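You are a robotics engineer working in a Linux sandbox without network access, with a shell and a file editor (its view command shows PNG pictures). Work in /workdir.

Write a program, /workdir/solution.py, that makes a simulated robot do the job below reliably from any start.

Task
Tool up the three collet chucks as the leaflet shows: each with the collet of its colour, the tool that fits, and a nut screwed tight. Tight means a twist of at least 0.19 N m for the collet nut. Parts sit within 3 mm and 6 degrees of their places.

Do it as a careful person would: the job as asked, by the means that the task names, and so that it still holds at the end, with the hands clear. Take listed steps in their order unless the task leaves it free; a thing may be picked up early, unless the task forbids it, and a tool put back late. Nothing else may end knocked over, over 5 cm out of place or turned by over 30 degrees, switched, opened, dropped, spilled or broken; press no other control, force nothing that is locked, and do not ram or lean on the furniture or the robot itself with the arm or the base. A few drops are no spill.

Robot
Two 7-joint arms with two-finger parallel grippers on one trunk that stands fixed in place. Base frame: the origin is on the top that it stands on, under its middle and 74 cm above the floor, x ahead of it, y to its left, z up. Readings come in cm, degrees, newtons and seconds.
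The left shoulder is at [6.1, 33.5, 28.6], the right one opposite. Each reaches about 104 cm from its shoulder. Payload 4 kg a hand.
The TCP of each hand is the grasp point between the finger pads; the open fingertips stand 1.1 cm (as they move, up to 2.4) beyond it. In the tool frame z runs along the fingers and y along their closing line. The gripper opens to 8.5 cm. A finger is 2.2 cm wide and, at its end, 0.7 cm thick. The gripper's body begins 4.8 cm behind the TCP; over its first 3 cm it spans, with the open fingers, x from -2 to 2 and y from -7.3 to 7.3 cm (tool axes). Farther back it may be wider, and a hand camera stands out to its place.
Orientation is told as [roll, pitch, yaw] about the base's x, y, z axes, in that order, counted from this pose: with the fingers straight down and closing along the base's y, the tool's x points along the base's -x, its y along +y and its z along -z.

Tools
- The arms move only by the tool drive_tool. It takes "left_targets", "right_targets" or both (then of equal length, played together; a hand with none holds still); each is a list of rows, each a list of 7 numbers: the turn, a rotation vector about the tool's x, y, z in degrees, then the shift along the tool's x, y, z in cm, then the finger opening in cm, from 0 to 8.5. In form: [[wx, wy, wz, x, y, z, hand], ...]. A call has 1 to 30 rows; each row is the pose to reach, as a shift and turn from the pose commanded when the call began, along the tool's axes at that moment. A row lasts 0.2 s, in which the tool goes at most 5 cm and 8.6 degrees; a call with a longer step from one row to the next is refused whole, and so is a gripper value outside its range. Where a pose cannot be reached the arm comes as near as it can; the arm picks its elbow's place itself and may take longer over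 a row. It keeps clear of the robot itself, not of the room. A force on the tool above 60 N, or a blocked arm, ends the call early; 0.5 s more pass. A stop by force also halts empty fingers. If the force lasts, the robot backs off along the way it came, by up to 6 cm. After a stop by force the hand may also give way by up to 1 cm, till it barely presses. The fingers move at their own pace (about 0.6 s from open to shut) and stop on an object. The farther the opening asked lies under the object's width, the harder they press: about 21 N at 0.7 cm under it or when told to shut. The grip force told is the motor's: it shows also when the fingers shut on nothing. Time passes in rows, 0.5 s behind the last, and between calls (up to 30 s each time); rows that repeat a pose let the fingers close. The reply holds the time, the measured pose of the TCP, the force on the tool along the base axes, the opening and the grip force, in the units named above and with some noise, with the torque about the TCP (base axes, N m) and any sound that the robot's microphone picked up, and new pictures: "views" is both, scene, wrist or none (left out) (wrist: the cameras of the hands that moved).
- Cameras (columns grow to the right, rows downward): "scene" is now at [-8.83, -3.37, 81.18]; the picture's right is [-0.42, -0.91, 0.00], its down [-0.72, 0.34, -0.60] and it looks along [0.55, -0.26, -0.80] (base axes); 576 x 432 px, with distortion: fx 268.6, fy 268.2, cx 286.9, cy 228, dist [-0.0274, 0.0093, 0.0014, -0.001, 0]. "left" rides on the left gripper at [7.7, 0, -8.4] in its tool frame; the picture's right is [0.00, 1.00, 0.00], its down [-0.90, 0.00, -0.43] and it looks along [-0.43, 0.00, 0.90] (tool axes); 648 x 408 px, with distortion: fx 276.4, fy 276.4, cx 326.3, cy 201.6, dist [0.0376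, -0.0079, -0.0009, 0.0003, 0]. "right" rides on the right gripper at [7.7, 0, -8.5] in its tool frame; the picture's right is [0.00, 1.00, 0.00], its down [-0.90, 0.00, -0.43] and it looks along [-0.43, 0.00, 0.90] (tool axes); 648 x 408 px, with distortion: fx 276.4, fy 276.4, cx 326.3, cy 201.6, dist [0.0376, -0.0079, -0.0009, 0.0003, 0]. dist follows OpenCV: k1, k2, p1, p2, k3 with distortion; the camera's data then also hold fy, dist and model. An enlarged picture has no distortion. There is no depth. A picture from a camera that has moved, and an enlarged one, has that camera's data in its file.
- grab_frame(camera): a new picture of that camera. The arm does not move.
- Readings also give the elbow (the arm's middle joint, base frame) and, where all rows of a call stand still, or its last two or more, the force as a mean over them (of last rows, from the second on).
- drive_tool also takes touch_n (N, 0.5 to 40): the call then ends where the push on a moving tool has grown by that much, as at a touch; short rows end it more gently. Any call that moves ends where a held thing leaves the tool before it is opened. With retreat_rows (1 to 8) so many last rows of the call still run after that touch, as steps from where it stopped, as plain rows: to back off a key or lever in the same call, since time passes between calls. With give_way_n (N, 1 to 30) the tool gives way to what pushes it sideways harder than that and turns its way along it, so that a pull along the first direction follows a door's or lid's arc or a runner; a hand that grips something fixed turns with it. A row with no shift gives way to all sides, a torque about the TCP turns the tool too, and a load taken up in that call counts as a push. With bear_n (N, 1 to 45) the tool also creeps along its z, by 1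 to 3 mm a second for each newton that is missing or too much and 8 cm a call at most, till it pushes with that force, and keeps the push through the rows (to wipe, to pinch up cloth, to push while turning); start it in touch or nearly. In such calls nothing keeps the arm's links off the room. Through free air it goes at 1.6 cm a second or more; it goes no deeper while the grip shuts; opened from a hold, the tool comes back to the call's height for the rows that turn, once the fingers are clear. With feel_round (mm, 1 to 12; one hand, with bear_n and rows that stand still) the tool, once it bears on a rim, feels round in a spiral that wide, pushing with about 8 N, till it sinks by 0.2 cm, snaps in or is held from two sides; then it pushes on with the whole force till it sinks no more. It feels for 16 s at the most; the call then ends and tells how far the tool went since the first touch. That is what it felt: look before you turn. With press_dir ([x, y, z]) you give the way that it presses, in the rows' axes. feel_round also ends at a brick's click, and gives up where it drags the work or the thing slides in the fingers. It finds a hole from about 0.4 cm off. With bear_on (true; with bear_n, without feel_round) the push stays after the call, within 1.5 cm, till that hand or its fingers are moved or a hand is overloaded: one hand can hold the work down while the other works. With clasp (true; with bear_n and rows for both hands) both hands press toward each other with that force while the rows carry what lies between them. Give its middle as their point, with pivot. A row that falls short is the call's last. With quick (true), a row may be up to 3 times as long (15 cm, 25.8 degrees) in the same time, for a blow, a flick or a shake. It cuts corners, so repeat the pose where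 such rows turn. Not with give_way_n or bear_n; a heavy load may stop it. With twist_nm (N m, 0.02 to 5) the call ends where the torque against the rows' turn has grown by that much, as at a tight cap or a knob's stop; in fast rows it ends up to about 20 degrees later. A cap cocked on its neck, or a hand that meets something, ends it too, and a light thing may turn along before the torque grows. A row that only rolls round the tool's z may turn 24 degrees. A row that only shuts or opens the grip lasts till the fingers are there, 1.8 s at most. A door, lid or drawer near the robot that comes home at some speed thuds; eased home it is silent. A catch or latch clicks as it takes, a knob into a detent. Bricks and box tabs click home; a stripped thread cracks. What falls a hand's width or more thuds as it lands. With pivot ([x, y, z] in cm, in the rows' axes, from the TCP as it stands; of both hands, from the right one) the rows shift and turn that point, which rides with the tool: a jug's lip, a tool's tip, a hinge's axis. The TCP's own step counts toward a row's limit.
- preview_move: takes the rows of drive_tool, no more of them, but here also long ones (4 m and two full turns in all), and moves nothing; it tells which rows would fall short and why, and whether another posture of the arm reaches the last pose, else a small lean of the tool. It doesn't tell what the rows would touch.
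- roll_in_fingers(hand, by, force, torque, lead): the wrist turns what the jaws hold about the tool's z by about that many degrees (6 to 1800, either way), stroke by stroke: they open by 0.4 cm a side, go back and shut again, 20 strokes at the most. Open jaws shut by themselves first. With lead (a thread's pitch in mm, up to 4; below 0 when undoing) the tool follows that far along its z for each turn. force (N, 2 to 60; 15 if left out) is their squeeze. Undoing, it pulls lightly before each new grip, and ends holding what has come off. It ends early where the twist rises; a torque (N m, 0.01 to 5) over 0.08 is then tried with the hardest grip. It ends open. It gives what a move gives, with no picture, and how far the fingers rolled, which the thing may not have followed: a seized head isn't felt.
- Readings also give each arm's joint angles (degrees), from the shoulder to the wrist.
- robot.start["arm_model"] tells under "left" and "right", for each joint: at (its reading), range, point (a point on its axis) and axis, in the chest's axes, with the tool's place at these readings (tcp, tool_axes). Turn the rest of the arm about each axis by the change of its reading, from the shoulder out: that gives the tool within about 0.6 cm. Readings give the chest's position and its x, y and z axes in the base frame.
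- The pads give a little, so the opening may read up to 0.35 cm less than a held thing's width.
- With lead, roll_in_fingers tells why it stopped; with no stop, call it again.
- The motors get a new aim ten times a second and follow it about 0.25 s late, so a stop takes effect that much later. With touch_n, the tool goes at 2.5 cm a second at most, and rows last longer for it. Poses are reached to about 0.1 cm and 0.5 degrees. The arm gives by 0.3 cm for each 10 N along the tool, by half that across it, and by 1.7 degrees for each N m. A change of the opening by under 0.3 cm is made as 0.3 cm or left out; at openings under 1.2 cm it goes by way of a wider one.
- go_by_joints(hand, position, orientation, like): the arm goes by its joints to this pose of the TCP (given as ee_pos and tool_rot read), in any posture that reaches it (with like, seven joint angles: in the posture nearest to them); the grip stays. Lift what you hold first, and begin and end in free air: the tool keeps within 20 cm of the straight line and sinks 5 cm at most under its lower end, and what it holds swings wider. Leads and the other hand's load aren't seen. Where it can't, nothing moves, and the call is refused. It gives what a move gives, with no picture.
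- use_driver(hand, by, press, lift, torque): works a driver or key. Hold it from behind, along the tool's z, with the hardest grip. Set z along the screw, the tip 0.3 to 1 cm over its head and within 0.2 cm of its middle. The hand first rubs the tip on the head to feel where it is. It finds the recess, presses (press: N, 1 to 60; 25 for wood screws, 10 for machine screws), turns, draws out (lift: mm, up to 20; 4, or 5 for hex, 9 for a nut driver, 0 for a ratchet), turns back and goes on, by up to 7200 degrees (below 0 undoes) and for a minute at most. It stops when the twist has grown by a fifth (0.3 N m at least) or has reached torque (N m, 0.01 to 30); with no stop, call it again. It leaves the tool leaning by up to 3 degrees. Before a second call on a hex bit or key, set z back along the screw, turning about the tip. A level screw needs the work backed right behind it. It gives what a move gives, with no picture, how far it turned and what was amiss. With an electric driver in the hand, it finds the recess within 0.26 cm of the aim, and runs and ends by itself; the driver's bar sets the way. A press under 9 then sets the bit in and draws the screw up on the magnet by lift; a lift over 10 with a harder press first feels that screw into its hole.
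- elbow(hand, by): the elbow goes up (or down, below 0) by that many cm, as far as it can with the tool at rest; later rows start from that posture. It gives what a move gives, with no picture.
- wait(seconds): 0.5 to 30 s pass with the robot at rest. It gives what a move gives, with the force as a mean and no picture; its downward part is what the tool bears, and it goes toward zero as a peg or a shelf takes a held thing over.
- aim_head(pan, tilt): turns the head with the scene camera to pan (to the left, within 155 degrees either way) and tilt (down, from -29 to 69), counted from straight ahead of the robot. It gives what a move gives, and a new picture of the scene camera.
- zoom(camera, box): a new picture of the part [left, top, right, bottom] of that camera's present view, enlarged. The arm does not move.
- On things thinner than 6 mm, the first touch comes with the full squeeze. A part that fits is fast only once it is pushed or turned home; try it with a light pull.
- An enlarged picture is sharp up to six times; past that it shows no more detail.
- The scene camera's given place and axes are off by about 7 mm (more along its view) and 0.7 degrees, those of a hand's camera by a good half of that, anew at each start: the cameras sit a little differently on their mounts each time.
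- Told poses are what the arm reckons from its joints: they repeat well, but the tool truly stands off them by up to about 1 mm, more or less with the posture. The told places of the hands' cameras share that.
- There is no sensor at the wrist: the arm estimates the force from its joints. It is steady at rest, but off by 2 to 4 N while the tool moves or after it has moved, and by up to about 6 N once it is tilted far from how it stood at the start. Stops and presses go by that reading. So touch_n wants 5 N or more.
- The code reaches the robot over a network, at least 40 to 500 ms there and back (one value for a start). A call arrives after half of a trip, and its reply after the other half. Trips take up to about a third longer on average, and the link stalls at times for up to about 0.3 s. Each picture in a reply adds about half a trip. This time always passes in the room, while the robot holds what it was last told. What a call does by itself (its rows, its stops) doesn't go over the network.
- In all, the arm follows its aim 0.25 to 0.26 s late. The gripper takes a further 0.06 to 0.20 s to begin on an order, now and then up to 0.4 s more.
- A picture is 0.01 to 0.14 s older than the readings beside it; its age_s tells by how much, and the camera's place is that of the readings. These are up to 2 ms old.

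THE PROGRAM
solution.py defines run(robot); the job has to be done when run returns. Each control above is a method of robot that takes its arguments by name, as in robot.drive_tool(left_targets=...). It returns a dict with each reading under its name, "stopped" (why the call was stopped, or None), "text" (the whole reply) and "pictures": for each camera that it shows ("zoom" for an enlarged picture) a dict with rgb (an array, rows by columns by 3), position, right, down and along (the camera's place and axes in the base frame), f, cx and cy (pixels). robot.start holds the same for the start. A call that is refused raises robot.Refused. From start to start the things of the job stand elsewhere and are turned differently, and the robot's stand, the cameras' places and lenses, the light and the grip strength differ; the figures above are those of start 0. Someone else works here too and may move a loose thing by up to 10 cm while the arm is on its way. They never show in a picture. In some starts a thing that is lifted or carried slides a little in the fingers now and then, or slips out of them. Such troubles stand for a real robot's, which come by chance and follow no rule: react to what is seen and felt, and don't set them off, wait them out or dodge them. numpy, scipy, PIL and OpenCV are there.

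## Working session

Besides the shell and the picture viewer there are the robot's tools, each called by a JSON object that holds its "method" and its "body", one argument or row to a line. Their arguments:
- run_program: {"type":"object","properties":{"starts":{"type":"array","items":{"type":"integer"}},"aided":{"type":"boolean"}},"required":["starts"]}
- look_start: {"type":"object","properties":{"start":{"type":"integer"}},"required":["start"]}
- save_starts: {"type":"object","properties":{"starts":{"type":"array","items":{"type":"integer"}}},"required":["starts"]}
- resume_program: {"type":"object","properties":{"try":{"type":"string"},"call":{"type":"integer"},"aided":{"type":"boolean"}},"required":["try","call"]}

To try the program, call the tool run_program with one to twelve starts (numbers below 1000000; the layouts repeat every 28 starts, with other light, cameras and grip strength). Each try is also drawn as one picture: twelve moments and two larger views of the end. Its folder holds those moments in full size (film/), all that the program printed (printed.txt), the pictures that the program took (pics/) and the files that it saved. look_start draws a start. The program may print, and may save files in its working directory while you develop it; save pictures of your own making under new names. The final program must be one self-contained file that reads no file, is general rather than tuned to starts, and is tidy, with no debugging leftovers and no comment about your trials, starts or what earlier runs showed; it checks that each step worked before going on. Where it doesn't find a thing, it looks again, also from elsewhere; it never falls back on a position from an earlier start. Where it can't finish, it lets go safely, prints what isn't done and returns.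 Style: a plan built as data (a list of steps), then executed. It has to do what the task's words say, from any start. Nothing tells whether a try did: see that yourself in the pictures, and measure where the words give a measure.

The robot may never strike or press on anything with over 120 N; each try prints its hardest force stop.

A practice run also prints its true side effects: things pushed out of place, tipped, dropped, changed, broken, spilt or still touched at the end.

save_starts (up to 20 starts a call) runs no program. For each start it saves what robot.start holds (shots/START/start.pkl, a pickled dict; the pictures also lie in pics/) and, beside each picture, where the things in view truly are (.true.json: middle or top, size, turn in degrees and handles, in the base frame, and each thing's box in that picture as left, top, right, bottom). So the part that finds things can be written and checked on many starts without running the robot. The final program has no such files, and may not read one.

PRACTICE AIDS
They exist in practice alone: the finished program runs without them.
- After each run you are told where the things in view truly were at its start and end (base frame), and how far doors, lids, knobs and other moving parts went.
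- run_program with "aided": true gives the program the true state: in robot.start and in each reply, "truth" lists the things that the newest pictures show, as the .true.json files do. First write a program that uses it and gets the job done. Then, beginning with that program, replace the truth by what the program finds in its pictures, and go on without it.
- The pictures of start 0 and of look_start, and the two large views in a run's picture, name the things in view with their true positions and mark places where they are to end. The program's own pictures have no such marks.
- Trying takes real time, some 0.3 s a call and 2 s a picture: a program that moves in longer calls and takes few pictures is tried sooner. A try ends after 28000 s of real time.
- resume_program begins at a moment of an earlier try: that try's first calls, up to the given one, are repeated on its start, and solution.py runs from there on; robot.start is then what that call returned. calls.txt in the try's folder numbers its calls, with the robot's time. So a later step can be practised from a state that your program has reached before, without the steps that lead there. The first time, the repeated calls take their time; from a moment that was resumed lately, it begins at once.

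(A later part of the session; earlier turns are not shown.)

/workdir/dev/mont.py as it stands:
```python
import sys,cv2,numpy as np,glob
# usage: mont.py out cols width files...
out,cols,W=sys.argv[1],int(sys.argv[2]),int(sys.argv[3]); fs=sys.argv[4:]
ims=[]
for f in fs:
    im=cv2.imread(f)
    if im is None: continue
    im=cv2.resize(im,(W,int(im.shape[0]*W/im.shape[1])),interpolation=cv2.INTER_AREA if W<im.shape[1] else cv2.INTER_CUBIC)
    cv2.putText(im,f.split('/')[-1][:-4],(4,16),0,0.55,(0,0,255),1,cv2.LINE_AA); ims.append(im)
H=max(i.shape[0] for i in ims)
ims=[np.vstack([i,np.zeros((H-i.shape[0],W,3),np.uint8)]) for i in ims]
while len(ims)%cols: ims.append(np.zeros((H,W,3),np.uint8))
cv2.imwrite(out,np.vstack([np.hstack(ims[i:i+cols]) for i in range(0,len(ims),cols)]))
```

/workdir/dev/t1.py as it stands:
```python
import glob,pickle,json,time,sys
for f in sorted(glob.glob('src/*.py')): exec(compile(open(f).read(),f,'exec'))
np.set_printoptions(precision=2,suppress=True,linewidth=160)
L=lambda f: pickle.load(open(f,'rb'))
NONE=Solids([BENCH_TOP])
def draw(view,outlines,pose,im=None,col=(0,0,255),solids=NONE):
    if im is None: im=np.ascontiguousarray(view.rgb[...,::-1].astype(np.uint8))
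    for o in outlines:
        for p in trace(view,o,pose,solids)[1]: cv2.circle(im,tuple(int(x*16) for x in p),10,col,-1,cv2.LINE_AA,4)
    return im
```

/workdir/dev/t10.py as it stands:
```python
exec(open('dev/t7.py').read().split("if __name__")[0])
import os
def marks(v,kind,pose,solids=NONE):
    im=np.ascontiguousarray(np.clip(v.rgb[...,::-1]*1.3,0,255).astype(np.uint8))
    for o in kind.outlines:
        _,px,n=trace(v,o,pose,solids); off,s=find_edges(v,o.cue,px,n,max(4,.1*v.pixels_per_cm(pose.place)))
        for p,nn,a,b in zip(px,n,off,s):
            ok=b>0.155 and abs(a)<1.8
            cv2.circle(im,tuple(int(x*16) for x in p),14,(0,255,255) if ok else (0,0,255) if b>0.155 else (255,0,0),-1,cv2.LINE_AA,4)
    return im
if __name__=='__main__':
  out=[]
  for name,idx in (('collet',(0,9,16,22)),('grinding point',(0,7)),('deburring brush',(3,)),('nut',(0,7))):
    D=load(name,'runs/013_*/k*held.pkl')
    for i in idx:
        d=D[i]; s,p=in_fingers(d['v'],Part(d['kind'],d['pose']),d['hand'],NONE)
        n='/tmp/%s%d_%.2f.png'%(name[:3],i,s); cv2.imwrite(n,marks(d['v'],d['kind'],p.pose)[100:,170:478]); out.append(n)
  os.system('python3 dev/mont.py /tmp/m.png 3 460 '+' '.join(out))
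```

```bash
cd /workdir; sed -n 331,640p src/50_job.py; cat src/60_plan.py
```

```text
            for seek in (self.survey, lambda: self.search(kind))[::-1 if misled else 1]:
                if not self.loose(kind):
                    seek()
        if not self.loose(kind):
            raise Trouble(f"no {kind.name} was found")
        return self.loose(kind)

    # --------------------------------------------------------------------------- taking a part

    def floor_under(self, part):
        """What the fingertips have to stay above when they take this part."""
        if any(norm((part.middle - chuck.place)[:2]) < 1.5 for chuck in self.world.chucks):
            return part.kind.floor
        return max(part.points[:, 2].min() - 0.1, self.world.surface(part.grip))

    def placings(self, arm, held, chuck, solids):
        """Stations from which the held part goes straight down into the chuck, as far as the fingers allow."""
        kind = held.kind
        rot = hand_rotation(YAWS, tilts_for(held, 0))
        goals = Pose(chuck.at(kind.rest + 0.05) - rot @ held.pose.place, rot)
        short = max(kind.floor + 0.25 - lowest_fingertip(goals, kind.grip_width).min(), 0)
        costs = 2 * short + 1.5 * slant(-goals.axis) ** 2
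        return stations(arm, goals.shifted(short * UP), costs, chuck.top + 2.5 - kind.rest - short,
                        hand_spheres(wider(kind.grip_width)), solids)

    def restings(self, arm, held, solids):
        """Stations at which the held part is set down on a free spot of the bench, upright if that can be."""
        kind, cells = held.kind, self.world.cells(3, margin=-10).reshape(-1, 3)
        width = arm.width if arm.held else kind.grip_width
        room = solids.distances(cells + UP)[:, 1:].min(1)
        far = np.abs(norm(cells - arm.chain.shoulder) - 58) + 0.6 * norm(cells - self.world.block.place)
        cells = cells[np.argsort(far - 4 * np.minimum(room, 12))[:3]]
        leans = [0] * kind.stands + [kind.lying]
        for tilts in [tilts_for(held, lean) for lean in leans] if abs(held.pose.axis[1]) < 0.1 else [[0]]:
            cell, yaw, tilt = grid(range(len(cells)), YAWS, tilts).T
            rot = hand_rotation(yaw, tilt)
            places = cells[cell.astype(int)] - rot @ held.middle * [1, 1, 0]
            goals = Pose(places + (0.05 - np.min(rot[:, 2] @ held.points.T, 1))[:, None] * UP, rot)
            short = np.maximum(0.25 - lowest_fingertip(goals, width), 0)
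            costs = np.where(short < 1, 3 * short + 1.5 * slant(-goals.axis) ** 2, np.inf)
            options = stations(arm, goals.shifted(short[:, None] * UP), costs, 4, hand_spheres(wider(width)), solids)
            if options:
                return options
        return []

    def plan_pick(self, parts, onward):
        """The best way to pick up one of the parts with a grasp that serves onward too; or None."""
        lowest, best, solids = np.inf, None, {arm: self.obstacles(arm) for arm in self.arms}
        for tilt, part, arm in product(TILTS, parts, self.arms):
            for yaws in heading(part.pose.axis) + np.array([[0], [np.pi]]) if part.leans else [YAWS]:
                goals, costs = grasps(part, yaws, tilt, self.floor_under(part))
                costs = costs + 2.5 * abs(tilt) * (not part.lies) + 0.4 * arm.parked
                if costs.min() + 1.5 > lowest:
                    continue
                opening = wider(part.kind.grip_width)
                takes = stations(arm, goals, costs, HOVER, hand_spheres(opening), solids[arm])
                if takes and takes[0].cost < lowest:
                    puts = onward(arm, Part(part.kind, takes[0].goal.undone().then(part.pose)), solids[arm])
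                    if puts and takes[0].cost + puts[0].cost < lowest:
                        lowest, best = takes[0].cost + puts[0].cost, Pick(part, takes, opening, rough=False)
        return best

    def plan_pinch(self, parts):
        """The best way to pick up one of the parts with whatever grip there is room for; or None."""
        picks = []
        for part, arm in product(parts, self.arms):
            solids = self.obstacles(arm)
            for width, goals, costs in pinches(part, self.world):
                opening = wider(width, 0.8)
                picks.append(Pick(part, stations(arm, goals, costs, HOVER, hand_spheres(opening), solids), opening, True))
        return min((pick for pick in picks if pick.stations), key=lambda pick: pick.stations[0].cost, default=None)

    def look_again(self, arm, part):
        """Measure a loose part from above it. If it isn't there, it is forgotten and sought around."""
        view = self.rig.zoom(arm.side, part.points, 2.2)
        solids = self.hiders(arm.side, without=[part])
        if self.floor_under(part) > BLOCK_SIZE[2] + 1:
            place = min((chuck.place for chuck in self.world.chucks), key=lambda place: norm(place - part.middle))
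            sure, seen = sitting(view, part.kind, place, solids)
        else:
            sure, seen = settle(view, part.kind, part.pose, solids, 1.6)
            if sure < 0.85 or part.lies:
                sure, seen = surest([Guess(sure + 0.04, seen), recognise(view, part.kind, seen.mark, self.world, solids)])
        if sure > SURE - 0.1:
            part.pose = seen.pose
            return True
        self.forget(arm, part)
        return False

    def forget(self, arm, part):
        self.world.loose.remove(part)
        self.disproved.append(part)
        self.last_seen = part.middle
        self.scan(arm.side, [self.rig.look(arm.side)])

    def take(self, kind, chuck):
        """Pick up a loose part of this kind as the chuck needs it, if need be after moving it; returns the arm."""
        for _ in range(8):
            parts = self.locate(kind)
            direct = self.plan_pick(parts, lambda arm, held, solids: self.placings(arm, held, chuck, solids))
            pick = direct or self.plan_pick(parts, self.restings) or self.plan_pinch(parts)
            if not pick:
                self.disproved += parts
                self.world.loose = [part for part in self.world.loose if part not in parts]
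                raise Trouble(f"the {kind.name} is out of reach")
            arm = self.pick_up(pick)
            if arm and direct:
                return arm
            if arm:
                self.set_down(arm)
        raise Trouble(f"the {kind.name} could not be taken")

    def pick_up(self, pick):
        """Go over the part, look at it, and lift it if the plan still suits; returns the arm, or None."""
        station = self.travel(pick.stations, pick.opening)
        arm, part, planned = station.arm, pick.part, pick.part.pose
        if not self.look_again(arm, part):
            arm.shunned.append(station.goal)
            return None
        change = Pose(part.pose.place, turn_between(planned.axis, part.pose.axis) @ planned.rot)
        goal = change.then(planned.undone().then(station.goal))
        if (norm(goal.place - station.goal.place) > 1.2 or planned.axis @ part.pose.axis < np.cos(5 * DEG)
                or descent_gaps(goal[None], HOVER, arm.spheres, self.obstacles(arm)).min() < TOUCH_GAP / 2):
            return None
        arm.glide(goal.shifted(HOVER * UP))
        gripped = arm.glide(goal, TOUCH_N, step=0.5) and self.grip(arm, pick)
        self.last_seen = part.middle
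        arm.shunned += [] if gripped else [goal]
        arm.rise(HOVER)
        return arm if gripped else None

    def grip(self, arm, pick):
        """With the open fingers round a part: see that it is still there, centre them on it and shut them."""
        part, kind, view = pick.part, pick.part.kind, self.rig.zoom(arm.side, pick.part.points, 1.2)
        sure, seen = settle(view, kind, part.pose, self.hiders(arm.side, without=[part]), 0.6)
        if sure < 0.2:
            return False
        shift = (seen.mark - part.mark) * [1, 1, 0] * (sure > SURE)
        if norm(shift) > 0.15:
            arm.glide(arm.pose.shifted(shift), TOUCH_N, step=0.2)
        arm.fingers(0)
        if arm.width < 0.3 or not pick.rough and abs(arm.width - kind.grip_width + 0.1) > 0.4:
            arm.fingers(pick.opening)
            return False
        held = Part(kind, arm.pose.undone().then(part.pose.shifted(shift)))
        if not pick.rough:  # The fingers have centred it and set it square.
            rot = turn_about(LEFT, np.arctan2(held.pose.axis[0], held.pose.axis[2]))
            held.pose = Pose(held.grip * [1, 0, 1] - kind.grip_height * rot[:, 2], rot)
        arm.held = held
        self.world.loose.remove(part)
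        return True

    # ---------------------------------------------------------------------- putting it in a chuck

    def measure_held(self, arm, chuck):
        """Measure how the part sits in the fingers, against the chuck; the head helps where the hand is tilted."""
        views = []
        for camera in [arm.side] + ["scene"] * int(slant(-arm.pose.axis) > 25 * DEG):
            view = self.rig.zoom(camera, np.vstack([arm.load.points, chuck.place + FLANGE.points]), 0.8)
            place = self.find_chuck(camera, view, chuck, 0.6)
            if place is not None:
                view.anchor(chuck.place, place)
            if place is not None or camera != "scene":
                views.append(view)
        sure, part = in_fingers(views, arm.load, arm.pose, Solids(self.world.hulls()))
        if sure > 0.3:
            arm.held = Part(part.kind, arm.pose.undone().then(part.pose))

    def align(self, arm, chuck, foot):
        """Bring the held part upright, with its foot to that place over the chuck."""
        for _ in range(6):
            self.measure_held(arm, chuck)
            pose = arm.load.pose
            straight = slant(pose.axis) < 1.2 * DEG
            wanted = Pose(foot, pose.rot if straight else turn_between(pose.axis, UP) @ pose.rot)
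            off = foot - pose.place
            if straight and norm(off[:2]) < arm.held.kind.play and abs(off[2]) < 0.3:
                return
            if slant(pose.axis) > 8 * DEG:
                self.approach(arm, chuck)
            else:
                arm.glide(wanted.then(arm.held.pose.undone()), step=0.4)

    def approach(self, arm, chuck):
        options = self.placings(arm, arm.held, chuck, self.obstacles(arm))
        if not options:
            raise Trouble(f"the {arm.held.kind.name} has to be set down and taken in another way")
        self.travel(options)

    def insert(self, arm, chuck):
        """Lower the held part into the chuck. If it meets a rim, try aside along the line that is seen worst."""
        kind = arm.held.kind
        self.approach(arm, chuck)
        for aside in (0, 0, 0.15, -0.15, 0.3, -0.3):
            self.align(arm, chuck, chuck.at(chuck.top + 0.6) + aside * np.cross(arm.pose.rot[:, 1], UP))
            depth = min(arm.load.pose.place[2] - kind.rest - 0.05,
                        lowest_fingertip(arm.pose, kind.grip_width) - kind.floor - 0.2)
            goal = arm.pose.shifted(-depth * UP)
            arm.glide(goal, TOUCH_N, step=0.2)
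            if arm.pose.place[2] - goal.place[2] < (0.25 if kind is NUT else 0.4 * depth):
                return self.release(arm)
            arm.glide(goal.shifted(depth * UP), step=0.5)
        raise Trouble(f"the {kind.name} does not go into the {chuck.colour} chuck")

    def release(self, arm):
        part, arm.held = arm.load, None
        self.last_seen = part.middle
        arm.fingers(wider(arm.width))
        arm.rise(HOVER - 2)
        return part

    def examine(self, arm, chuck, height):
        """The chuck's last part as it is seen now, or None. If it seems above that height, the head looks too."""
        kinds = [chuck.parts[-1].kind]
        part = self.inspect(arm.side, chuck, kinds)
        if part and part.pose.place[2] < height + 0.2:
            return part
        self.park()
        return self.inspect("scene", chuck, kinds) or part

    def put(self, colour, kind):
        """Put a part into the chuck of that colour and see that it sits there."""
        chuck = self.chuck(colour)
        seated = Part(kind, Pose(chuck.at(kind.rest)))
        for part in self.locate(kind):
            if norm(part.mark - seated.mark) < 0.3:
                self.world.loose.remove(part)
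                return chuck.parts.append(seated)
        arm = self.take(kind, chuck)
        self.insert(arm, chuck)
        chuck.parts.append(seated)
        part = self.examine(arm, chuck, kind.rest)
        if part is None or part.pose.place[2] > kind.rest + 0.3:
            chuck.parts.pop()
            self.world.loose += [part] if part else []
            raise Trouble(f"the {kind.name} is not seated in the {colour} chuck")

    # ------------------------------------------------------------------------------- screwing

    def screwings(self, arm, chuck):
        """Stations over a nut, dearer where the elbow's swing with the strokes brings it near something."""
        solids, spheres = self.obstacles(arm), hand_spheres(wider(NUT.grip_width))
        for station in stations(arm, *grasps(chuck.parts[-1], YAWS, 0, NUT.floor), HOVER, spheres, solids):
            postures, gaps = np.tile(station.posture, (2, 1)), []
            for angle in np.arange(0, 100, 10) * DEG:
                rolled = station.goal.then(Pose(np.zeros((2, 3)), turn_about(UP, [angle, -angle])))
                postures = arm.chain.follow(postures, rolled)[0]
                gaps.append(arm.chain.link_gaps(postures, spheres, solids).min(0))
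            yield station._replace(cost=station.cost + 0.3 * np.sum(np.maximum(10 - np.min(gaps, 0), 0))
                                   + abs(station.posture[6]))

    def screw(self, colour):
        """Screw the nut down till the twist is reached, and see that it is down."""
        chuck = self.chuck(colour)
        if chuck.parts[-1].kind is not NUT:
            self.put(colour, NUT)
        options = cheapest(station for arm in self.arms for station in self.screwings(arm, chuck))
        station = self.travel(options, wider(NUT.grip_width))
        arm = station.arm
        place = self.find_chuck(arm.side, self.rig.zoom(arm.side, chuck.place + FLANGE.points, 1.5), chuck, 0.6)
        goal = station.goal if place is None else station.goal.shifted(place - chuck.place)
        arm.glide(goal.shifted(HOVER * UP))
        if not arm.glide(goal, TOUCH_N, step=0.5):
            arm.rise(HOVER)
            raise Trouble(f"the fingers met something over the {colour} chuck")
        arm.glide(goal)
        for _ in range(3):
            stopped = arm.roll(1800, TIGHT_NM)
            if stopped:
                arm.roll(45, HOME_NM)
                break
        arm.fingers(wider(NUT.grip_width))
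        arm.rise(HOVER - 2)
        nut = self.examine(arm, chuck, NUT_SEAT)
        if nut is None or nut.pose.place[2] > NUT.rest - 0.2 and not stopped:
            chuck.parts.pop()
            self.world.loose += [nut] if nut else []
            raise Trouble(f"the nut has not caught the thread of the {colour} chuck")
        chuck.parts[-1] = Part(NUT, Pose(chuck.at(nut.pose.place[2])))
        if "twist" not in str(stopped) or nut.pose.place[2] > NUT_SEAT + 0.3:
            raise Trouble(f"the nut of the {colour} chuck is not down and tight")

    # ------------------------------------------------------------------------------- recovering

    def set_down(self, arm):
        """Set the held part down on a free spot, or else on what is right under it."""
        try:
            arm.glide(self.travel(self.restings(arm, arm.held, self.obstacles(arm))).goal, TOUCH_N, step=0.4)
        except Slipped:
            raise
        except Trouble:
            for _ in range(8):
                if not arm.glide(arm.pose.shifted(-8 * UP), TOUCH_N, step=0.5):
                    break
        self.world.loose.append(self.release(arm))

    def recover(self):
        """Leave the hands empty after something went wrong."""
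        for arm in self.arms:
            try:
                if arm.held:
                    self.set_down(arm)
            except Trouble as trouble:
                print(f"emptying the {arm.side} hand: {trouble}")
            if not arm.parked:
                self.last_seen = arm.pose.place


# --------------------------------------------------------------------------------- the plan

# A step is left out if an earlier step of one of the groups that it needs could not be done.
Step = namedtuple("Step", "text group needs action arguments")


def bench_step(text, action, *arguments):
    return Step(text, "bench", {"bench"}, action, arguments)


def chuck_step(text, action, colour, *arguments):
    return Step(text, colour, {"bench", colour}, action, (colour, *arguments))


PLAN = [
    bench_step("map the bench", Job.map_bench),
    *(bench_step(f"calibrate the {side} camera", Job.calibrate, side) for side in ("left", "right")),
    bench_step("measure the fixtures", Job.measure_fixtures),
    bench_step("find the parts", Job.survey),
    *(chuck_step(f"put the {kinds[colour].name} into the {colour} chuck", Job.put, colour, kinds[colour])
      for kinds in (COLLETS, TOOLS) for colour in COLLETS),
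    *(step for colour in COLLETS for step in (
        chuck_step(f"set a nut on the {colour} chuck", Job.put, colour, NUT),
        chuck_step(f"screw the nut of the {colour} chuck tight", Job.screw, colour))),
]
PLAN_END = Step("take the hands away", "end", set(), Job.park, ())
TRIES = 6
ROUNDS = 2


def carry_out(job, step):
    for _ in range(TRIES):
        try:
            step.action(job, *step.arguments)
            return True
        except Trouble as trouble:
            print(f"{step.text}: {trouble}")
            job.recover()
    return False


def run(robot):
    """Go through the plan, and again through what is left: by then what was in the way may have been used."""
    job, left = Job(robot), PLAN
    for _ in range(ROUNDS):
        steps, left = left, []
        for step in steps:
            if any(earlier.group in step.needs for earlier in left) or not carry_out(job, step):
                left.append(step)
    if not carry_out(job, PLAN_END):
        left.append(PLAN_END)
    print("Not done: " + "; ".join(step.text for step in left) if left else "All three chucks are tooled up.")
```

View /workdir/start0/pics/000_scene.png

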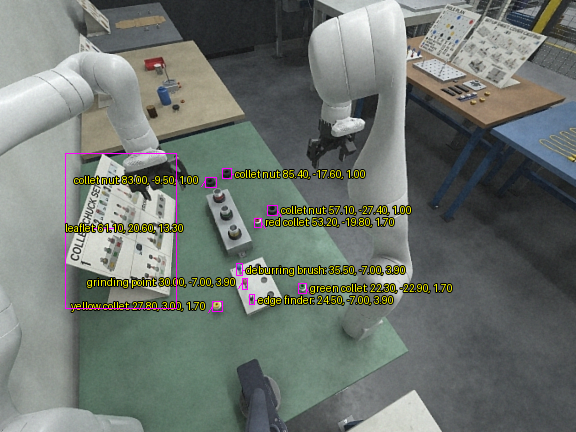

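```bash
cd /workdir; cat dev/hook.py; ls runs; ls pics | head; cat dev/t27.py; cat dev/nut.py
```

```text
# ===== development hook =====
import pickle, time, traceback, os
np.set_printoptions(precision=2, suppress=True, linewidth=200)
_log = open('log.txt', 'w'); _S = {'n': 0, 'pic': 0, 'truth': [], 'job': None}
def log(*a): print('[%d %.0fs]' % (_S['n'], _S['job'].rig.reading['t'] if _S['job'] else 0), *a, file=_log, flush=True)
_call = Rig.call
def _c(self, control, **k):
    _S['n'] += 1
    if _S['n'] > CAP: raise RuntimeError('call cap')
    try: r = _call(self, control, **k)
    except Trouble as t: _S['n'] -= 1; log('REFUSED', t, {a: np.round(b, 0) if a != 'hand' else b for a, b in k.items() if a in ('hand', 'position', 'orientation', 'like')}); raise
    if r.get('truth') is not None: _S['truth'] = r['truth']
    if r.get('pictures'):
        _S['last'] = list(r['pictures'].values())[0]
        for m in _S['pics']: m.append((k, _S['last']))
    for t in r.get('truth') or []:
        key = t['name'] if 'nut' not in t['name'] else tuple(np.round(t['centre']))
        _S['all'][key] = dict(t, n=_S['n'])
    side = k.get('hand') or next((s for s in ('left', 'right') if s + '_targets' in k), None)
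    ex = [x for x in r['text'].split('\n') if not x.startswith(('left_', 'right_', 'chest', 'head pan', 't:', 'right joints allow', 'left joints allow', 'stopped: None'))]
    if side:
        log('  ', control[:5], side[0], r[side + '_ee_pos'], r[side + '_tool_rot'], 'w', r[side + '_gripper_width'], 'F', r[side + '_force'], 'T', r[side + '_ft_torque'][2], 'q', np.round(r[side + '_joint angles']).astype(int), ex or '')
    for arm in self.arms:
        if arm.held and side and _S['truth']:
            t = tru(arm.held.kind, arm.load.middle)
            if t: log('  INHAND', t['name'], 'true-believed', arm.pose.rot.T @ (t['centre'] - arm.load.middle), 'dz %.2f' % (t['centre'][2] - arm.load.middle[2]), 'tilt', t['tilt'], 'vs %.0f' % (slant(arm.load.pose.axis) / DEG))
    return r
_gl = Arm.glide
def _g(self, goal, *a, **k):
    p0 = self.pose; r = _gl(self, goal, *a, **k)
    if r: log('  GL', self.side[0], goal.place - p0.place, self.pose.place - goal.place, turn_vector(self.pose.rot @ goal.rot.T) / DEG)
    return r
Arm.glide = _g
Rig.call = _c
def tru(kind, near):
    m = [t for t in _S['truth'] if t['name'].endswith(kind.name)]
    return min(m, key=lambda t: norm(np.array(t['centre']) - near)) if m else None
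def vs(part):
    t = tru(part.kind, part.middle)
    return '%s %s sl%.1f' % (part.kind.name, part.middle, slant(part.pose.axis) / DEG) + (' ERR %s tilt %s' % (part.middle - t['centre'], t['tilt']) if t else '')
def overlay(tag, view, items, keep=None):
    im = np.ascontiguousarray(view.rgb[..., ::-1].astype(np.uint8))
    for outs, pose in items:
        for o in outs:
            for p in trace(view, o, pose, Solids([BENCH_TOP]), 0.15)[1]: cv2.circle(im, tuple(int(x * 16) for x in p), 12, (255, 0, 255), -1, cv2.LINE_AA, 4)
    cv2.imwrite('o%03d_%s.jpg' % (_S['n'], tag), im)
    if KEEP: pickle.dump(dict(pic=_S['last'], items=[(p.place, p.rot) for _, p in items], truth=_S['truth'], errs=_S['job'].rig.mount_errors, read={k: v for k, v in _S['job'].rig.reading.items() if k not in ('pictures', 'text', 'arm_model')}, keep=keep), open('k%03d_%s.pkl' % (_S['n'], tag), 'wb'))
_zoom = Rig.zoom
def _z(self, *a):
    _S['view'] = _zoom(self, *a); return _S['view']
Rig.zoom = _z
def after(name, f):
    g = getattr(Job, name)
    def w(self, *a, **k):
        t0 = time.process_time(); r = g(self, *a, **k); _S['cpu'] = time.process_time() - t0; f(self, r, *a, **k); return r
    w.__name__ = name; setattr(Job, name, w)
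    for i, s in enumerate(PLAN):
        if s.action is g: PLAN[i] = s._replace(action=w)
after('calibrate', lambda j, r, side: log('CAL', side, {k: np.append(v[:3], v[3:] / DEG) for k, v in j.rig.mount_errors.items()}, 'block', j.world.block.place, heading(j.world.block.rot[:, 0]) / DEG, [c.colour for c in j.world.chucks], 'leaflet', j.world.leaflet.to_world([0, LEAFLET_DEPTH / 2, 0]), 'wall', j.world.wall(), len(j.sightings)))
after('survey', lambda j, r: log('SURVEY', [(p.kind.name, p.middle.round(1).tolist(), round(slant(p.pose.axis) / DEG)) for p in j.world.loose], 'missing', [k.name for k in j.missing()]))
for _n in ('plan_pick', 'plan_pinch'): after(_n, lambda j, r, *a: r and log('PLAN', vs(r[0]), r[1][0].arm.side, 'ROUGH %.1f' % r.opening if r.rough else '', 'cost %.1f tilt %.0f cpu %.1f' % (r[1][0].cost, slant(-r[1][0].goal.axis) / DEG, _S['cpu'])))
after('travel', lambda j, r, *a: log('AT cost %.1f cpu %.1f' % (r.cost, _S['cpu'])))
def _la(j, r, arm, part): log('LOOK', r, vs(part), 'sure %.2f' % _S.get('sure', 0)); overlay('look', _S['view'], [(part.look.outlines, part.pose)], part.kind.name)
after('look_again', _la)
def _mh(j, r, arm, *a):
    view = _S['view']
    p = Part(arm.held.kind, arm.pose.then(arm.held.pose)); log('HELD', vs(p), 'in hand', arm.held.pose.place, arm.held.pose.axis, 'sure %.2f' % _S.get('sure', 0)); overlay('held', view, [(p.kind.outlines, p.pose)], p.kind.name)
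after('measure_held', _mh)
after('find_chuck', lambda j, r, cam, view, chuck, reach: log('CHUCK', cam, chuck.colour, r))
def _in(j, r, cam, chuck, kinds): log('INSPECT', cam, chuck.colour, r and vs(r), 'sure %.2f' % _S.get('sure', 0)); overlay('insp', _S['view'], [(r.kind.outlines, r.pose)] if r else [], (r.kind if r else kinds[0]).name)
after('inspect', _in)
def _gr(j, r, arm, pick): part = pick.part; log('GRIP', r, vs(part), 'sure %.2f' % _S.get('sure', 0), arm.held and arm.held.pose.place); overlay('grip', _S['view'], [(part.look.outlines, part.pose)], part.kind.name)
after('grip', _gr)
after('scan', lambda j, r, cam, views: log('SCAN', cam, [vs(p) for p in j.world.loose if cam != 'scene' or _S['n'] > 40][-2:], 'missing', [k.name for k in j.missing()], 'cpu %.1f' % _S['cpu']))
def _sure(name):
    g = globals()[name]
    def w(*a, **k):
        r = g(*a, **k); _S['sure'] = r.sure; return r
    globals()[name] = w
for _n in ('surest', 'settle'): _sure(_n)
_init = Job.__init__
def _i(self, robot): _init(self, robot); _S['job'] = self
Job.__init__ = _i
_carry = carry_out
def carry_out(job, step):
    i = [s.text for s in PLAN + [PLAN_END]].index(step.text)
    if i > LAST or i < FIRST: return True
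    log('STEP', i, step.text)
    ok = _carry(job, step)
    if EXTRA and i == LAST: EXTRA(job)
    return ok
_print = print
def print(*a, **k):
    if 'file' not in k: log('PRINT', *a)
    _print(*a, **k)
_run = run
def run(robot):
    t0 = time.process_time()
    try: _run(robot)
    except Exception: log(traceback.format_exc()); _print(traceback.format_exc()[-900:])
    log('END cpu %.0f' % (time.process_time() - t0))
def _P(p): return None if p is None else (p.place, p.rot)
def _Q(p): return p and (p.kind.name, _P(p.pose))
def state(j):
    w, g = j.world, j.rig
    return dict(poses={n: _P(getattr(w, n)) for n in ('bench', 'block', 'stand', 'leaflet')}, size=w.bench_size, doubt=w.doubt,
        chucks=[(c.colour, c.place, [_Q(p) for p in c.parts]) for c in w.chucks], loose=[_Q(p) for p in w.loose], disproved=[_Q(p) for p in j.disproved], last_seen=j.last_seen,
        read={k: v for k, v in g.reading.items() if k not in ('pictures', 'text', 'arm_model', 'truth')}, held=[_Q(a.held) for a in j.arms], parked=[a.parked for a in j.arms], opening=[a.opening for a in j.arms], mast=g.mast, head=g.head, errs=dict(g.mount_errors),
        scene={k: v for k, v in g.wide['scene'].items() if k != 'rgb'})
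_S['pics'] = []
_vi = View.__init__
def _v(self, picture, e): _vi(self, picture, e); self.raw = picture
View.__init__ = _v
def case(name):
    g = getattr(Job, name)
    def w(self, *a, **k):
        st = state(self); n = _S['n']; mine = []; _S['pics'].append(mine); tr = list(_S['truth'])
        a_ = [x.part if isinstance(x, Pick) else x for x in a]
        args = [('arm', x.side) if isinstance(x, Arm) else ('part', _Q(x), x in self.world.loose and self.world.loose.index(x)) if isinstance(x, Part) else ('chuck', x.colour) if isinstance(x, Chuck) else ('view', x.raw) if isinstance(x, View) else ('views', [v.raw for v in x]) if isinstance(x, list) and x and isinstance(x[0], View) else ('kinds', [q.name for q in x]) if isinstance(x, list) else ('raw', x) for x in a_]
        try: return g(self, *a, **k)
        finally:
            _S['pics'].remove(mine) if _S['pics'][-1] is not mine else _S['pics'].pop()
            if CASES: pickle.dump(dict(state=st, args=args, pics=mine, truth=list(_S['all'].values()), now=_S['truth']), open('c%03d_%s.pkl' % (n, name), 'wb'))
    w.__name__ = name; setattr(Job, name, w)
for _n in ('scan', 'look_again', 'grip', 'inspect', 'measure_held'): case(_n)
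_S['all'] = {}
CASES, FIRST = True, 0
KEEP, LAST, EXTRA, CAP, DROP, DROP2 = False, 99, None, 700, 0, 0
after('measure_fixtures', lambda j, r: log('FIX stand', j.world.stand.place, heading(j.world.stand.rot[:, 0]) / DEG))
_rng = np.random.default_rng(int(time.time() * 1000) % 100000); _dropped = []
def _drop(job, arm, far):
    key = (arm.held.kind, sum(len(c.parts) for c in job.world.chucks))
    if key in _dropped: return
    _dropped.append(key); log('FORCED DROP', arm.held.kind.name)
    d = _rng.uniform(-1, 1, 2) * far
    arm.glide(Pose(arm.pose.place + [*d, 0], turn(_rng.normal(0, 5, 3) * DEG) @ arm.pose.rot))
    arm.fingers(arm.held.kind.grip_width + 1); arm.fingers(0); arm.check_grip()
_take = Job.take
def _t(self, kind, chuck):
    arm = _take(self, kind, chuck)
    if _rng.random() < DROP: _drop(self, arm, 1.5)
    return arm
Job.take = _t
_align = Job.align
def _a(self, arm, chuck, foot):
    if _rng.random() < DROP2 and arm.load.pose.place[2] > foot[2] + 1: _drop(self, arm, 3)
    return _align(self, arm, chuck, foot)
Job.align = _a


_KN = {k.name: k for k in KINDS}
def _Pp(p): return p and Pose(*p)
def _Qq(q): return q and Part(_KN[q[0]], Pose(*q[1]))
def restore(job, st):
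    w, g = job.world, job.rig
    for n, p in st['poses'].items(): setattr(w, n, _Pp(p))
    w.bench_size, w.doubt = st['size'], st['doubt']; w.chucks = [Chuck(c, p, [_Qq(q) for q in ps]) for c, p, ps in st['chucks']]
    w.loose = [_Qq(q) for q in st['loose']]; job.disproved = [_Qq(q) for q in st['disproved']]; job.last_seen = st['last_seen']
    g.reading = st['read']; g.mast, g.head, g.mount_errors = st['mast'], st['head'], st['errs']; g.wide['scene'] = dict(g.wide['scene'], **st['scene'])
    for a, h, p, o in zip(job.arms, st['held'], st['parked'], st['opening']): a.held, a.parked, a.opening = _Qq(h), p, o
    return job
def RESUME(*cases):
    """cases: (run/cNNN, first step, last step[, function]); the one whose readings fit the resumed moment is used."""
    import glob
    def _i2(self, robot):
        global FIRST, LAST
        sts = [pickle.load(open(glob.glob('/workdir/runs/' + c[0] + '*.pkl')[0], 'rb'))['state'] for c in cases]
        k = int(np.argmin([sum(norm(np.subtract(st['read'][s + '_ee_pos'], robot.start[s + '_ee_pos'])) for s in ('left', 'right')) + abs(st['read']['t'] - robot.start['t']) for st in sts]))
        class R: pass
        r = R(); r.start = pickle.load(open('/workdir/shots/%d/start.pkl' % (int(cases[k][0].split('start')[1].split('/')[0]) % 28), 'rb'))
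        _init(self, r); self.rig.robot = robot; _S['job'] = self
        restore(self, sts[k]); FIRST, LAST = cases[k][1:3]; log('RESUMED', cases[k][0])
        if len(cases[k]) > 3: cases[k][3](self)
    Job.__init__ = _i2
010_start0
011_start1
011_start11
011_start12
011_start13
011_start15
011_start2
011_start20
011_start23
011_start25
011_start6
011_start7
011_start9
012_start0
012_start20
013_start0
013_start13
013_start20
014_start1
014_start13
014_start15
014_start20
014_start25
014_start9
015_start10
015_start11
015_start12
015_start15
015_start2
015_start23
015_start3
015_start4
015_start5
015_start6
015_start7
015_start8
016_start14
016_start16
016_start17
016_start18
016_start19
016_start21
017_start17
018_start14
019_start16
020_start21
021_start14
021_start16
021_start18
021_start21
021_start22
021_start24
021_start26
021_start27
022_start1
023_start16
024_start14
025_start2
026_start28
026_start29
026_start36
026_start37
026_start40
026_start41
026_start42
026_start44
026_start45
026_start47
026_start48
026_start53
027_start56
027_start59
027_start60
027_start61
027_start63
027_start66
027_start67
027_start69
027_start71
027_start76
027_start79
027_start81
a.png
m0.png
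m1.png
m2.png
z.png
exec(open('dev/t21.py').read().split("if __name__")[0])
def byn(run,what): return sorted(glob.glob(f'runs/{run}/c*_{what}.pkl'),key=lambda f:int(f.split('/c')[1].split('_')[0]))
def blockers(j,part,opening,tilts=TILTS):
    names=['bench','wall','leaflet','stand','block']
    for arm in j.arms[:1]:
        S=j.obstacles(arm); rows=[]
        for tilt in tilts:
            goals,costs=grasps(part,YAWS,tilt,j.floor_under(part)); g=descent_gaps(goals,HOVER,hand_spheres(opening),S)
            for i in range(len(YAWS)): rows.append((g[i].min(),round(tilt/DEG),round(YAWS[i]/DEG),int(g[i].argmin()),round(costs[i],1)))
        for r in sorted(rows,reverse=True)[:8]: print('%.2f'%r[0],r[1:])
if __name__=='__main__':
    d=case(byn('027_start69','scan')[-1]); j=d['job']; print([(t['centre'],t['tilt']) for t in d['truth'] if 'nut' in t['name']], j.world.loose, j.world.leaflet.to_local(np.array([34.5,11.2,0])), j.world.block.to_local(np.array([34.5,11.2,0])))
    part=Part(NUT,upright(34.5,11.2,0)); j.world.loose=[]
    blockers(j,part,wider(NUT.grip_width))
    j.world.loose=[part]; print(j.plan_pick([part],j.restings), j.plan_pinch([part]))
import glob,pickle,re,sys,numpy as np
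for r in sys.argv[1:]:
  for run in sorted(glob.glob('runs/%s*'%r)):
    log=open(run+'/log.txt').read().split('\n')
    rolls=[(int(l[1:].split()[0]),float(re.search(r'rolled: ([-\d.]+)',l).group(1)),'stopped' in l, 'twist' in l) for l in log if 'roll_' in l]
    ins=sorted((int(f.split('/c')[1].split('_')[0]),f) for f in glob.glob(run+'/c*_inspect.pkl'))
    out=[];grp=[]
    for x in rolls:
        if grp and x[0]!=grp[-1][-1][0]+1 or not grp: grp.append([])
        grp[-1].append(x)
    for g in grp:
        def yaw(f):
            d=pickle.load(open(f,'rb')); col=d['args'][1][1]; pl=[c[1] for c in d['state']['chucks'] if c[0]==col][0]
            return min((t for t in d['now'] if 'nut' in t['name']),key=lambda t:np.linalg.norm(np.array(t['centre'][:2])-pl[:2]))['yaw']
        try:
            a=yaw([f for n,f in ins if n<g[0][0]][-1]); b=yaw([f for n,f in ins if n>g[-1][0]][0])
            out.append('%4d/%d%s turn %+4d'%(sum(x[1] for x in g),len(g),'' if g[-1][3] else '!',(a-b+180)%360-180))
        except Exception as e: out.append('?')
    print(run[5:].ljust(12),' | '.join(out))
```

```bash
cd /workdir; python3 dev/nut.py 027; cat dev/t21.py; cat dev/ev.sh; cat dev/cc.py
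```

```text
027_start56  1432/3 turn   +0 | 1402/3 turn   -1 | 1393/3 turn   +1
027_start59  1450/3 turn   +0 | 1403/3 turn   +0 | 1393/3 turn   +0
027_start60  1451/3! turn   -1 | 1447/3! turn   -1 | 1437/3! turn   +1
027_start61  1407/3 turn   +1 | 1402/3 turn   +0 | 1444/3 turn   +0
027_start63  
027_start66  1413/3 turn   +0 | 1403/3 turn   +1 | 1420/3 turn   +0
027_start67  1433/3 turn   +1 | 1432/3 turn   +0 | 1442/3 turn   +1
027_start69  1428/3 turn   +0 | 1432/3 turn   +0
027_start71  1412/3 turn   +0 | 1417/3 turn   +0
027_start76  1423/3 turn   +0 | 1426/3 turn   +1 | 1442/3 turn   +0
027_start79  1413/3 turn   +0 | 1417/3 turn   +0 | 1432/3 turn   +1
027_start81  1463/3 turn   +0 | 1458/3 turn   +1 | 1452/3 turn   -1
exec(open('dev/t0.py').read())
import time
def err(d,p):
    t=tru(d,p.kind,p.middle); return '%s %s sl%.0f'%(p.kind.name,p.middle.round(1),slant(p.pose.axis)/DEG)+(' ERR %s tilt %s'%((p.middle-t['centre']).round(2),t['tilt']) if t else '')
def scancase(c,kinds=None):
    d=case(glob.glob('runs/'+c+'_scan.pkl')[0]); j=d['job']; cam=d['args'][0][1]; S=j.hiders(cam); views=[View(p,j.rig.mount_errors[cam]) for p in d['args'][1][1]]
    for kind in j.missing():
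        t0=time.time(); sp=[(v,s) for v in views for col in [kind.mark]+['pale']*bool(kind.upturned) for s in patches(v,kind,col,j.world,S)]
        found=apart(g for g in [recognise(v,kind,s,j.world,S) for v,s in sp] if g.sure>0.25)
        print(c,cam,kind.name,len(sp),'%.1fs'%(time.time()-t0),['%.2f %s'%(g.sure,err(d,g.part)) for g in found[:3]])
def lookcase(c):
    d=case(glob.glob('runs/'+c+'_look_again.pkl')[0]); j=d['job']; side=d['args'][0][1]; part=j.world.loose[d['args'][1][2]]
    v=View(d['pics'][0][1],j.rig.mount_errors[side]); S=j.hiders(side,without=[part]); t0=time.time()
    g=recognise(v,part.kind,part.mark,j.world,S); print(c,'%.2f'%g.sure,g.part and err(d,g.part),len(propped_poses(v,part.kind,part.mark,j.world)),'%.1fs'%(time.time()-t0))
if __name__=='__main__':
    for c in ('016_start16/c146','016_start16/c149','016_start16/c153','016_start18/c136','016_start18/c138','016_start18/c145','016_start21/c296'): scancase(c)
    for c in ('016_start21/c302','016_start21/c305'): lookcase(c)
#!/bin/bash
# ev.sh run : the events after each drop
grep -E "FORCED|PRINT|SCAN|LOOK|GRIP|PLAN|REFUSED" runs/$1/log.txt | sed -E "s/\['[^']*', '/['/; s/ +/ /g; s/\[ /[/g; s/ \]/]/g; s/ cpu \S+//; s/(put the|set a) [a-z ]*: //; s/ [0-9]+s\]/]/; s/ sure / s/" | awk -v a=${2:-0} -v b=${3:-9999} '{n=substr($1,2)+0} n>=a && n<=b' | cut -c1-${W:-130}
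exec(open('dev/t0.py').read())
# cc.py run/cNNN ... -- x y z : crops of the views of scan cases that show the point
i=sys.argv.index('--'); p=np.array(sys.argv[i+1:i+4],float); out=[]
for c in sys.argv[1:i]:
    d=L(glob.glob('runs/'+c+'_*.pkl')[0]); cam=d['args'][0][1]
    for k,raw in enumerate(d['args'][1][1]):
        v=View(raw,d['state']['errs'][cam])
        if v.shows(v.project(p),10):
            o='/tmp/%s_%d_%.0f.png'%(c[4:].replace('/','_'),k,v.pixels_per_cm(p)); cv2.imwrite(o,crop(v,v.rgb[...,::-1].astype(np.uint8),p,5)); out.append(o); break
print(' '.join(out))
```

```bash
cd /workdir; cat dev/t0.py; ls runs/027_start71/c5*scan* | tr '\n' ' '; python3 dev/cc.py $(ls runs/027_start71/c5*scan* | sed 's/runs\///; s/_scan.pkl//') -- 18.9 -9.5 1.5
```

```text
exec(open('dev/t1.py').read())
import os
def pic(f):
    d=json.load(open(f[:-4]+'.json')); d['rgb']=cv2.imread(f)[...,::-1].copy(); return d
class Fake:
    def __init__(s,st): s.start=st
def truth(s):
    T=[]
    for c in ('scene','left','right'): T+=json.load(open(f'shots/{s%28}/pics/000_{c}.true.json'))['things']
    return list({(t['name'],tuple(t['centre'])):t for t in T}.values())
exec('def marks'+open('dev/t10.py').read().split('def marks')[1].split('if __name__')[0])
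def std_world():
    w=World(); w.bench=upright(58,0); w.bench_size=np.array([140.,130]); w.block=upright(58,-10); w.stand=upright(30,-10); w.leaflet=upright(70,13); w.doubt=.8; return w
def crop(v,im,p,cm=6):
    h=int(cm*v.pixels_per_cm(p)); c=v.project(p).astype(int); return cv2.copyMakeBorder(im,h,h,h,h,cv2.BORDER_CONSTANT)[c[1]:c[1]+2*h,c[0]:c[0]+2*h]
exec('def load'+open('dev/t7.py').read().split('def load')[1].split('if __name__')[0])
KN={k.name:k for k in KINDS}
_Pp=lambda p: p and Pose(*p)
_Qq=lambda q: q and Part(KN[q[0]],Pose(*q[1]))
def restore(job,st):
    w,g=job.world,job.rig
    for n,p in st['poses'].items(): setattr(w,n,_Pp(p))
    w.bench_size,w.doubt=st['size'],st['doubt']; w.chucks=[Chuck(c,p,[_Qq(q) for q in ps]) for c,p,ps in st['chucks']]
    w.loose=[_Qq(q) for q in st['loose']]; job.disproved=[_Qq(q) for q in st['disproved']]; job.last_seen=st['last_seen']
    g.reading=st['read']; g.mast,g.head,g.mount_errors=st['mast'],st['head'],st['errs']; g.wide['scene']=dict(g.wide['scene'],**st['scene'])
    for a,h,p,o in zip(job.arms,st['held'],st['parked'],st['opening']): a.held,a.parked,a.opening=_Qq(h),p,o
    return job
_starts={}
def case(f):
    d=L(f); s=int(f.split('start')[1].split('/')[0])%28
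    if s not in _starts: _starts[s]=L(f'shots/{s}/start.pkl')
    d['job']=restore(Job(Fake(_starts[s])),d['state']); return d
def tru(d,kind,near=None):
    m=[t for t in (d['now'] if any(t['name'].endswith(kind.name) for t in d['now']) else d['truth']) if t['name'].endswith(kind.name)]
    return min(m,key=lambda t:norm(np.array(t['centre'])-near)) if m and near is not None else m[0] if m else None
runs/027_start71/c500_scan.pkl runs/027_start71/c504_scan.pkl runs/027_start71/c508_scan.pkl runs/027_start71/c513_scan.pkl runs/027_start71/c518_scan.pkl runs/027_start71/c521_scan.pkl runs/027_start71/c523_scan.pkl runs/027_start71/c528_scan.pkl runs/027_start71/c531_scan.pkl runs/027_start71/c535_scan.pkl runs/027_start71/c538_scan.pkl runs/027_start71/c543_scan.pkl runs/027_start71/c547_scan.pkl runs/027_start71/c563_scan.pkl runs/027_start71/c567_scan.pkl runs/027_start71/c570_scan.pkl runs/027_start71/c572_scan.pkl runs/027_start71/c575_scan.pkl runs/027_start71/c579_scan.pkl runs/027_start71/c582_scan.pkl runs/027_start71/c587_scan.pkl runs/027_start71/c590_scan.pkl runs/027_start71/c593_scan.pkl runs/027_start71/c596_scan.pkl runs/027_start71/c599_scan.pkl /tmp/start71_c500_7_12.png /tmp/start71_c504_0_7.png /tmp/start71_c508_0_6.png /tmp/start71_c513_0_7.png /tmp/start71_c531_0_4.png /tmp/start71_c538_0_3.png /tmp/start71_c547_0_5.png /tmp/start71_c563_7_12.png /tmp/start71_c567_0_7.png /tmp/start71_c570_0_5.png /tmp/start71_c572_0_5.png /tmp/start71_c575_0_4.png /tmp/start71_c582_0_7.png /tmp/start71_c587_0_7.png /tmp/start71_c590_0_5.png /tmp/start71_c599_0_4.png
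```

```bash
cd /workdir; python3 dev/mont.py /tmp/m.png 4 260 /tmp/start71_c500_7_12.png /tmp/start71_c504_0_7.png /tmp/start71_c508_0_6.png /tmp/start71_c513_0_7.png /tmp/start71_c563_7_12.png /tmp/start71_c567_0_7.png /tmp/start71_c582_0_7.png /tmp/start71_c587_0_7.png
```

```text
(no output)
```

View /tmp/m.png

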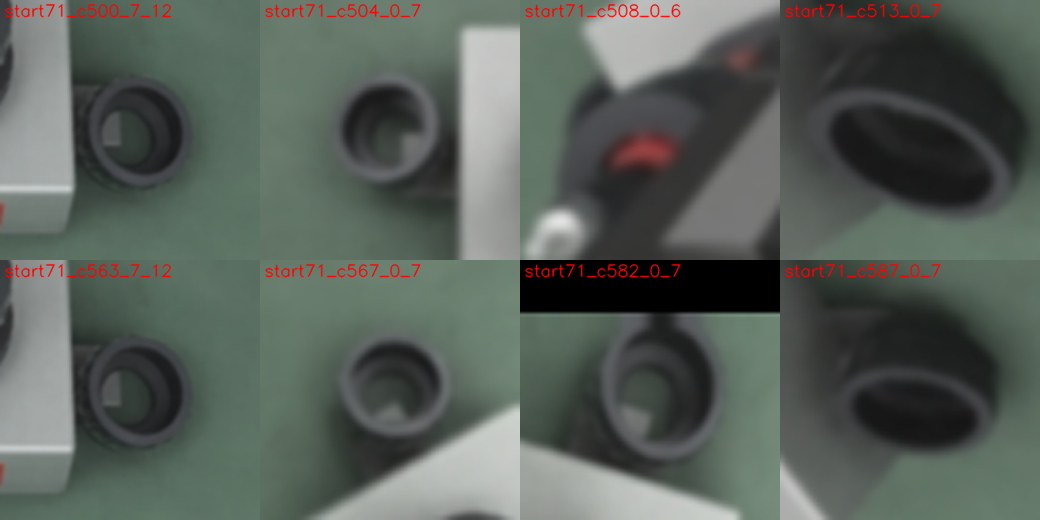

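```bash
cd /workdir; python3 dev/t27.py; W=150 dev/ev.sh 027_start69 560 700 | head -40; ls runs/027_start69/o6* | tr '\n' ' '
```

```text
[([31.0, 14.5, 1.0], 0), ([21.3, -1.3, 1.0], 0), ([4.7, -15.4, 1.0], 0), ([21.3, -1.3, 8.0], 0), ([20.4, -2.9, 8.0], 0), ([20.4, -2.9, 1.0], 0), ([4.7, -15.4, 8.0], 0), ([4.9, -7.4, 15.9], 0), ([36.4, 29.3, 17.1], 0), ([36.4, 29.2, 15.1], 0), ([36.4, 29.3, 9.6], 0), ([31.0, 14.6, 8.0], 0), ([31.7, 14.4, 7.9], 0), ([31.7, 14.4, 1.0], 0), ([20.5, -2.9, 19.0], 0), ([29.7, 22.6, 17.1], 0), ([29.6, 22.5, 15.1], 0), ([29.7, 22.6, 9.6], 0), ([32.8, 13.3, 7.9], 13), ([34.7, 12.6, 1.0], 0), ([34.5, 11.2, 1.0], 0)] [] [13.7  -0.91  0.  ] [ -4.64 -11.46   0.  ]
-0.61 (-22, 120, 2, np.float64(1.0))
-0.88 (0, 300, 2, np.float64(0.0))
-1.00 (-14, 120, 2, np.float64(0.4))
-1.04 (-30, 135, 2, np.float64(1.5))
-1.15 (-22, 135, 2, np.float64(1.0))
-1.26 (14, 315, 2, np.float64(0.4))
-1.26 (-14, 135, 2, np.float64(0.4))
-1.31 (-22, 105, 2, np.float64(1.0))
None None
[575] PLAN nut [31.73 14.41 1.] sl0.0 ERR [0.03 -0.09 0.] tilt 0 right cost 6.1 tilt 14
[579] LOOK True nut [31.74 14.41 1.] sl0.0 ERR [0.04 -0.09 0.] tilt 0 s0.82
[583] GRIP True nut [31.74 14.41 1.] sl0.0 ERR [0.04 0.01 0.] tilt 0 s0.69 [-0.22 0. 2.76]
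[584] FORCED DROP nut
[587] PRINT the nut slipped out of the fingers
[605] SCAN scene ['nut [34.72 12.58 1.] sl0.0 ERR [0.02 -0.02 0.] tilt 0'] missing []
[605] PLAN nut [34.72 12.58 1.] sl0.0 ERR [0.02 -0.02 0.] tilt 0 right ROUGH 3.8 cost 8.7 tilt 7
[608] LOOK True nut [34.67 12.52 1.] sl0.0 ERR [-0.03 -0.08 0.] tilt 0 s0.83
[613] GRIP False nut [34.67 12.52 1.] sl0.0 ERR [0.17 1.32 0.] tilt 0 s0.34 None
[614] PLAN nut [34.67 12.52 1.] sl0.0 ERR [0.17 1.32 0.] tilt 0 left ROUGH 3.8 cost 9.2 tilt 7
[619] LOOK True nut [34.49 11.18 1.] sl0.0 ERR [-0.01 -0.02 0.] tilt 0 s0.82
[619] PRINT the nut is out of reach
[638] SCAN scene [] missing ['nut']
[641] SCAN left ['nut [34.48 11.19 1.] sl0.0 ERR [-0.02 -0.01 0.] tilt 0'] missing []
[641] PRINT the nut is out of reach
[643] SCAN left ['nut [34.51 11.18 1.] sl0.0 ERR [0.01 -0.02 0.] tilt 0'] missing []
[643] PRINT the nut is out of reach
[645] SCAN left ['nut [34.45 11.13 1.] sl0.0 ERR [-0.05 -0.07 0.] tilt 0'] missing []
[645] PRINT the nut is out of reach
[647] SCAN left ['nut [34.46 11.12 1.] sl0.0 ERR [-0.04 -0.08 0.] tilt 0'] missing []
[647] PRINT the nut is out of reach
[649] SCAN left ['nut [34.49 11.14 1.] sl0.0 ERR [-0.01 -0.06 0.] tilt 0'] missing []
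[649] PRINT the nut is out of reach
[651] SCAN left ['nut [34.5 11.15 1.] sl0.0 ERR [0. -0.05 0.] tilt 0'] missing []
[651] PRINT the nut is out of reach
[653] SCAN left ['nut [34.5 11.16 1.] sl0.0 ERR [-0. -0.04 0.] tilt 0'] missing []
[653] PRINT the nut is out of reach
[655] SCAN left ['nut [34.5 11.17 1.] sl0.0 ERR [-0. -0.03 0.] tilt 0'] missing []
[655] PRINT the nut is out of reach
[657] SCAN left ['nut [34.51 11.14 1.] sl0.0 ERR [0.01 -0.06 0.] tilt 0'] missing []
[657] PRINT the nut is out of reach
[659] SCAN left ['nut [34.51 11.15 1.] sl0.0 ERR [0.01 -0.05 0.] tilt 0'] missing []
[659] PRINT the nut is out of reach
[660] PRINT Not done: set a nut on the red chuck; screw the nut of the red chuck tight
runs/027_start69/o608_look.jpg runs/027_start69/o613_grip.jpg runs/027_start69/o619_look.jpg runs/027_start69/o622_insp.jpg 
```

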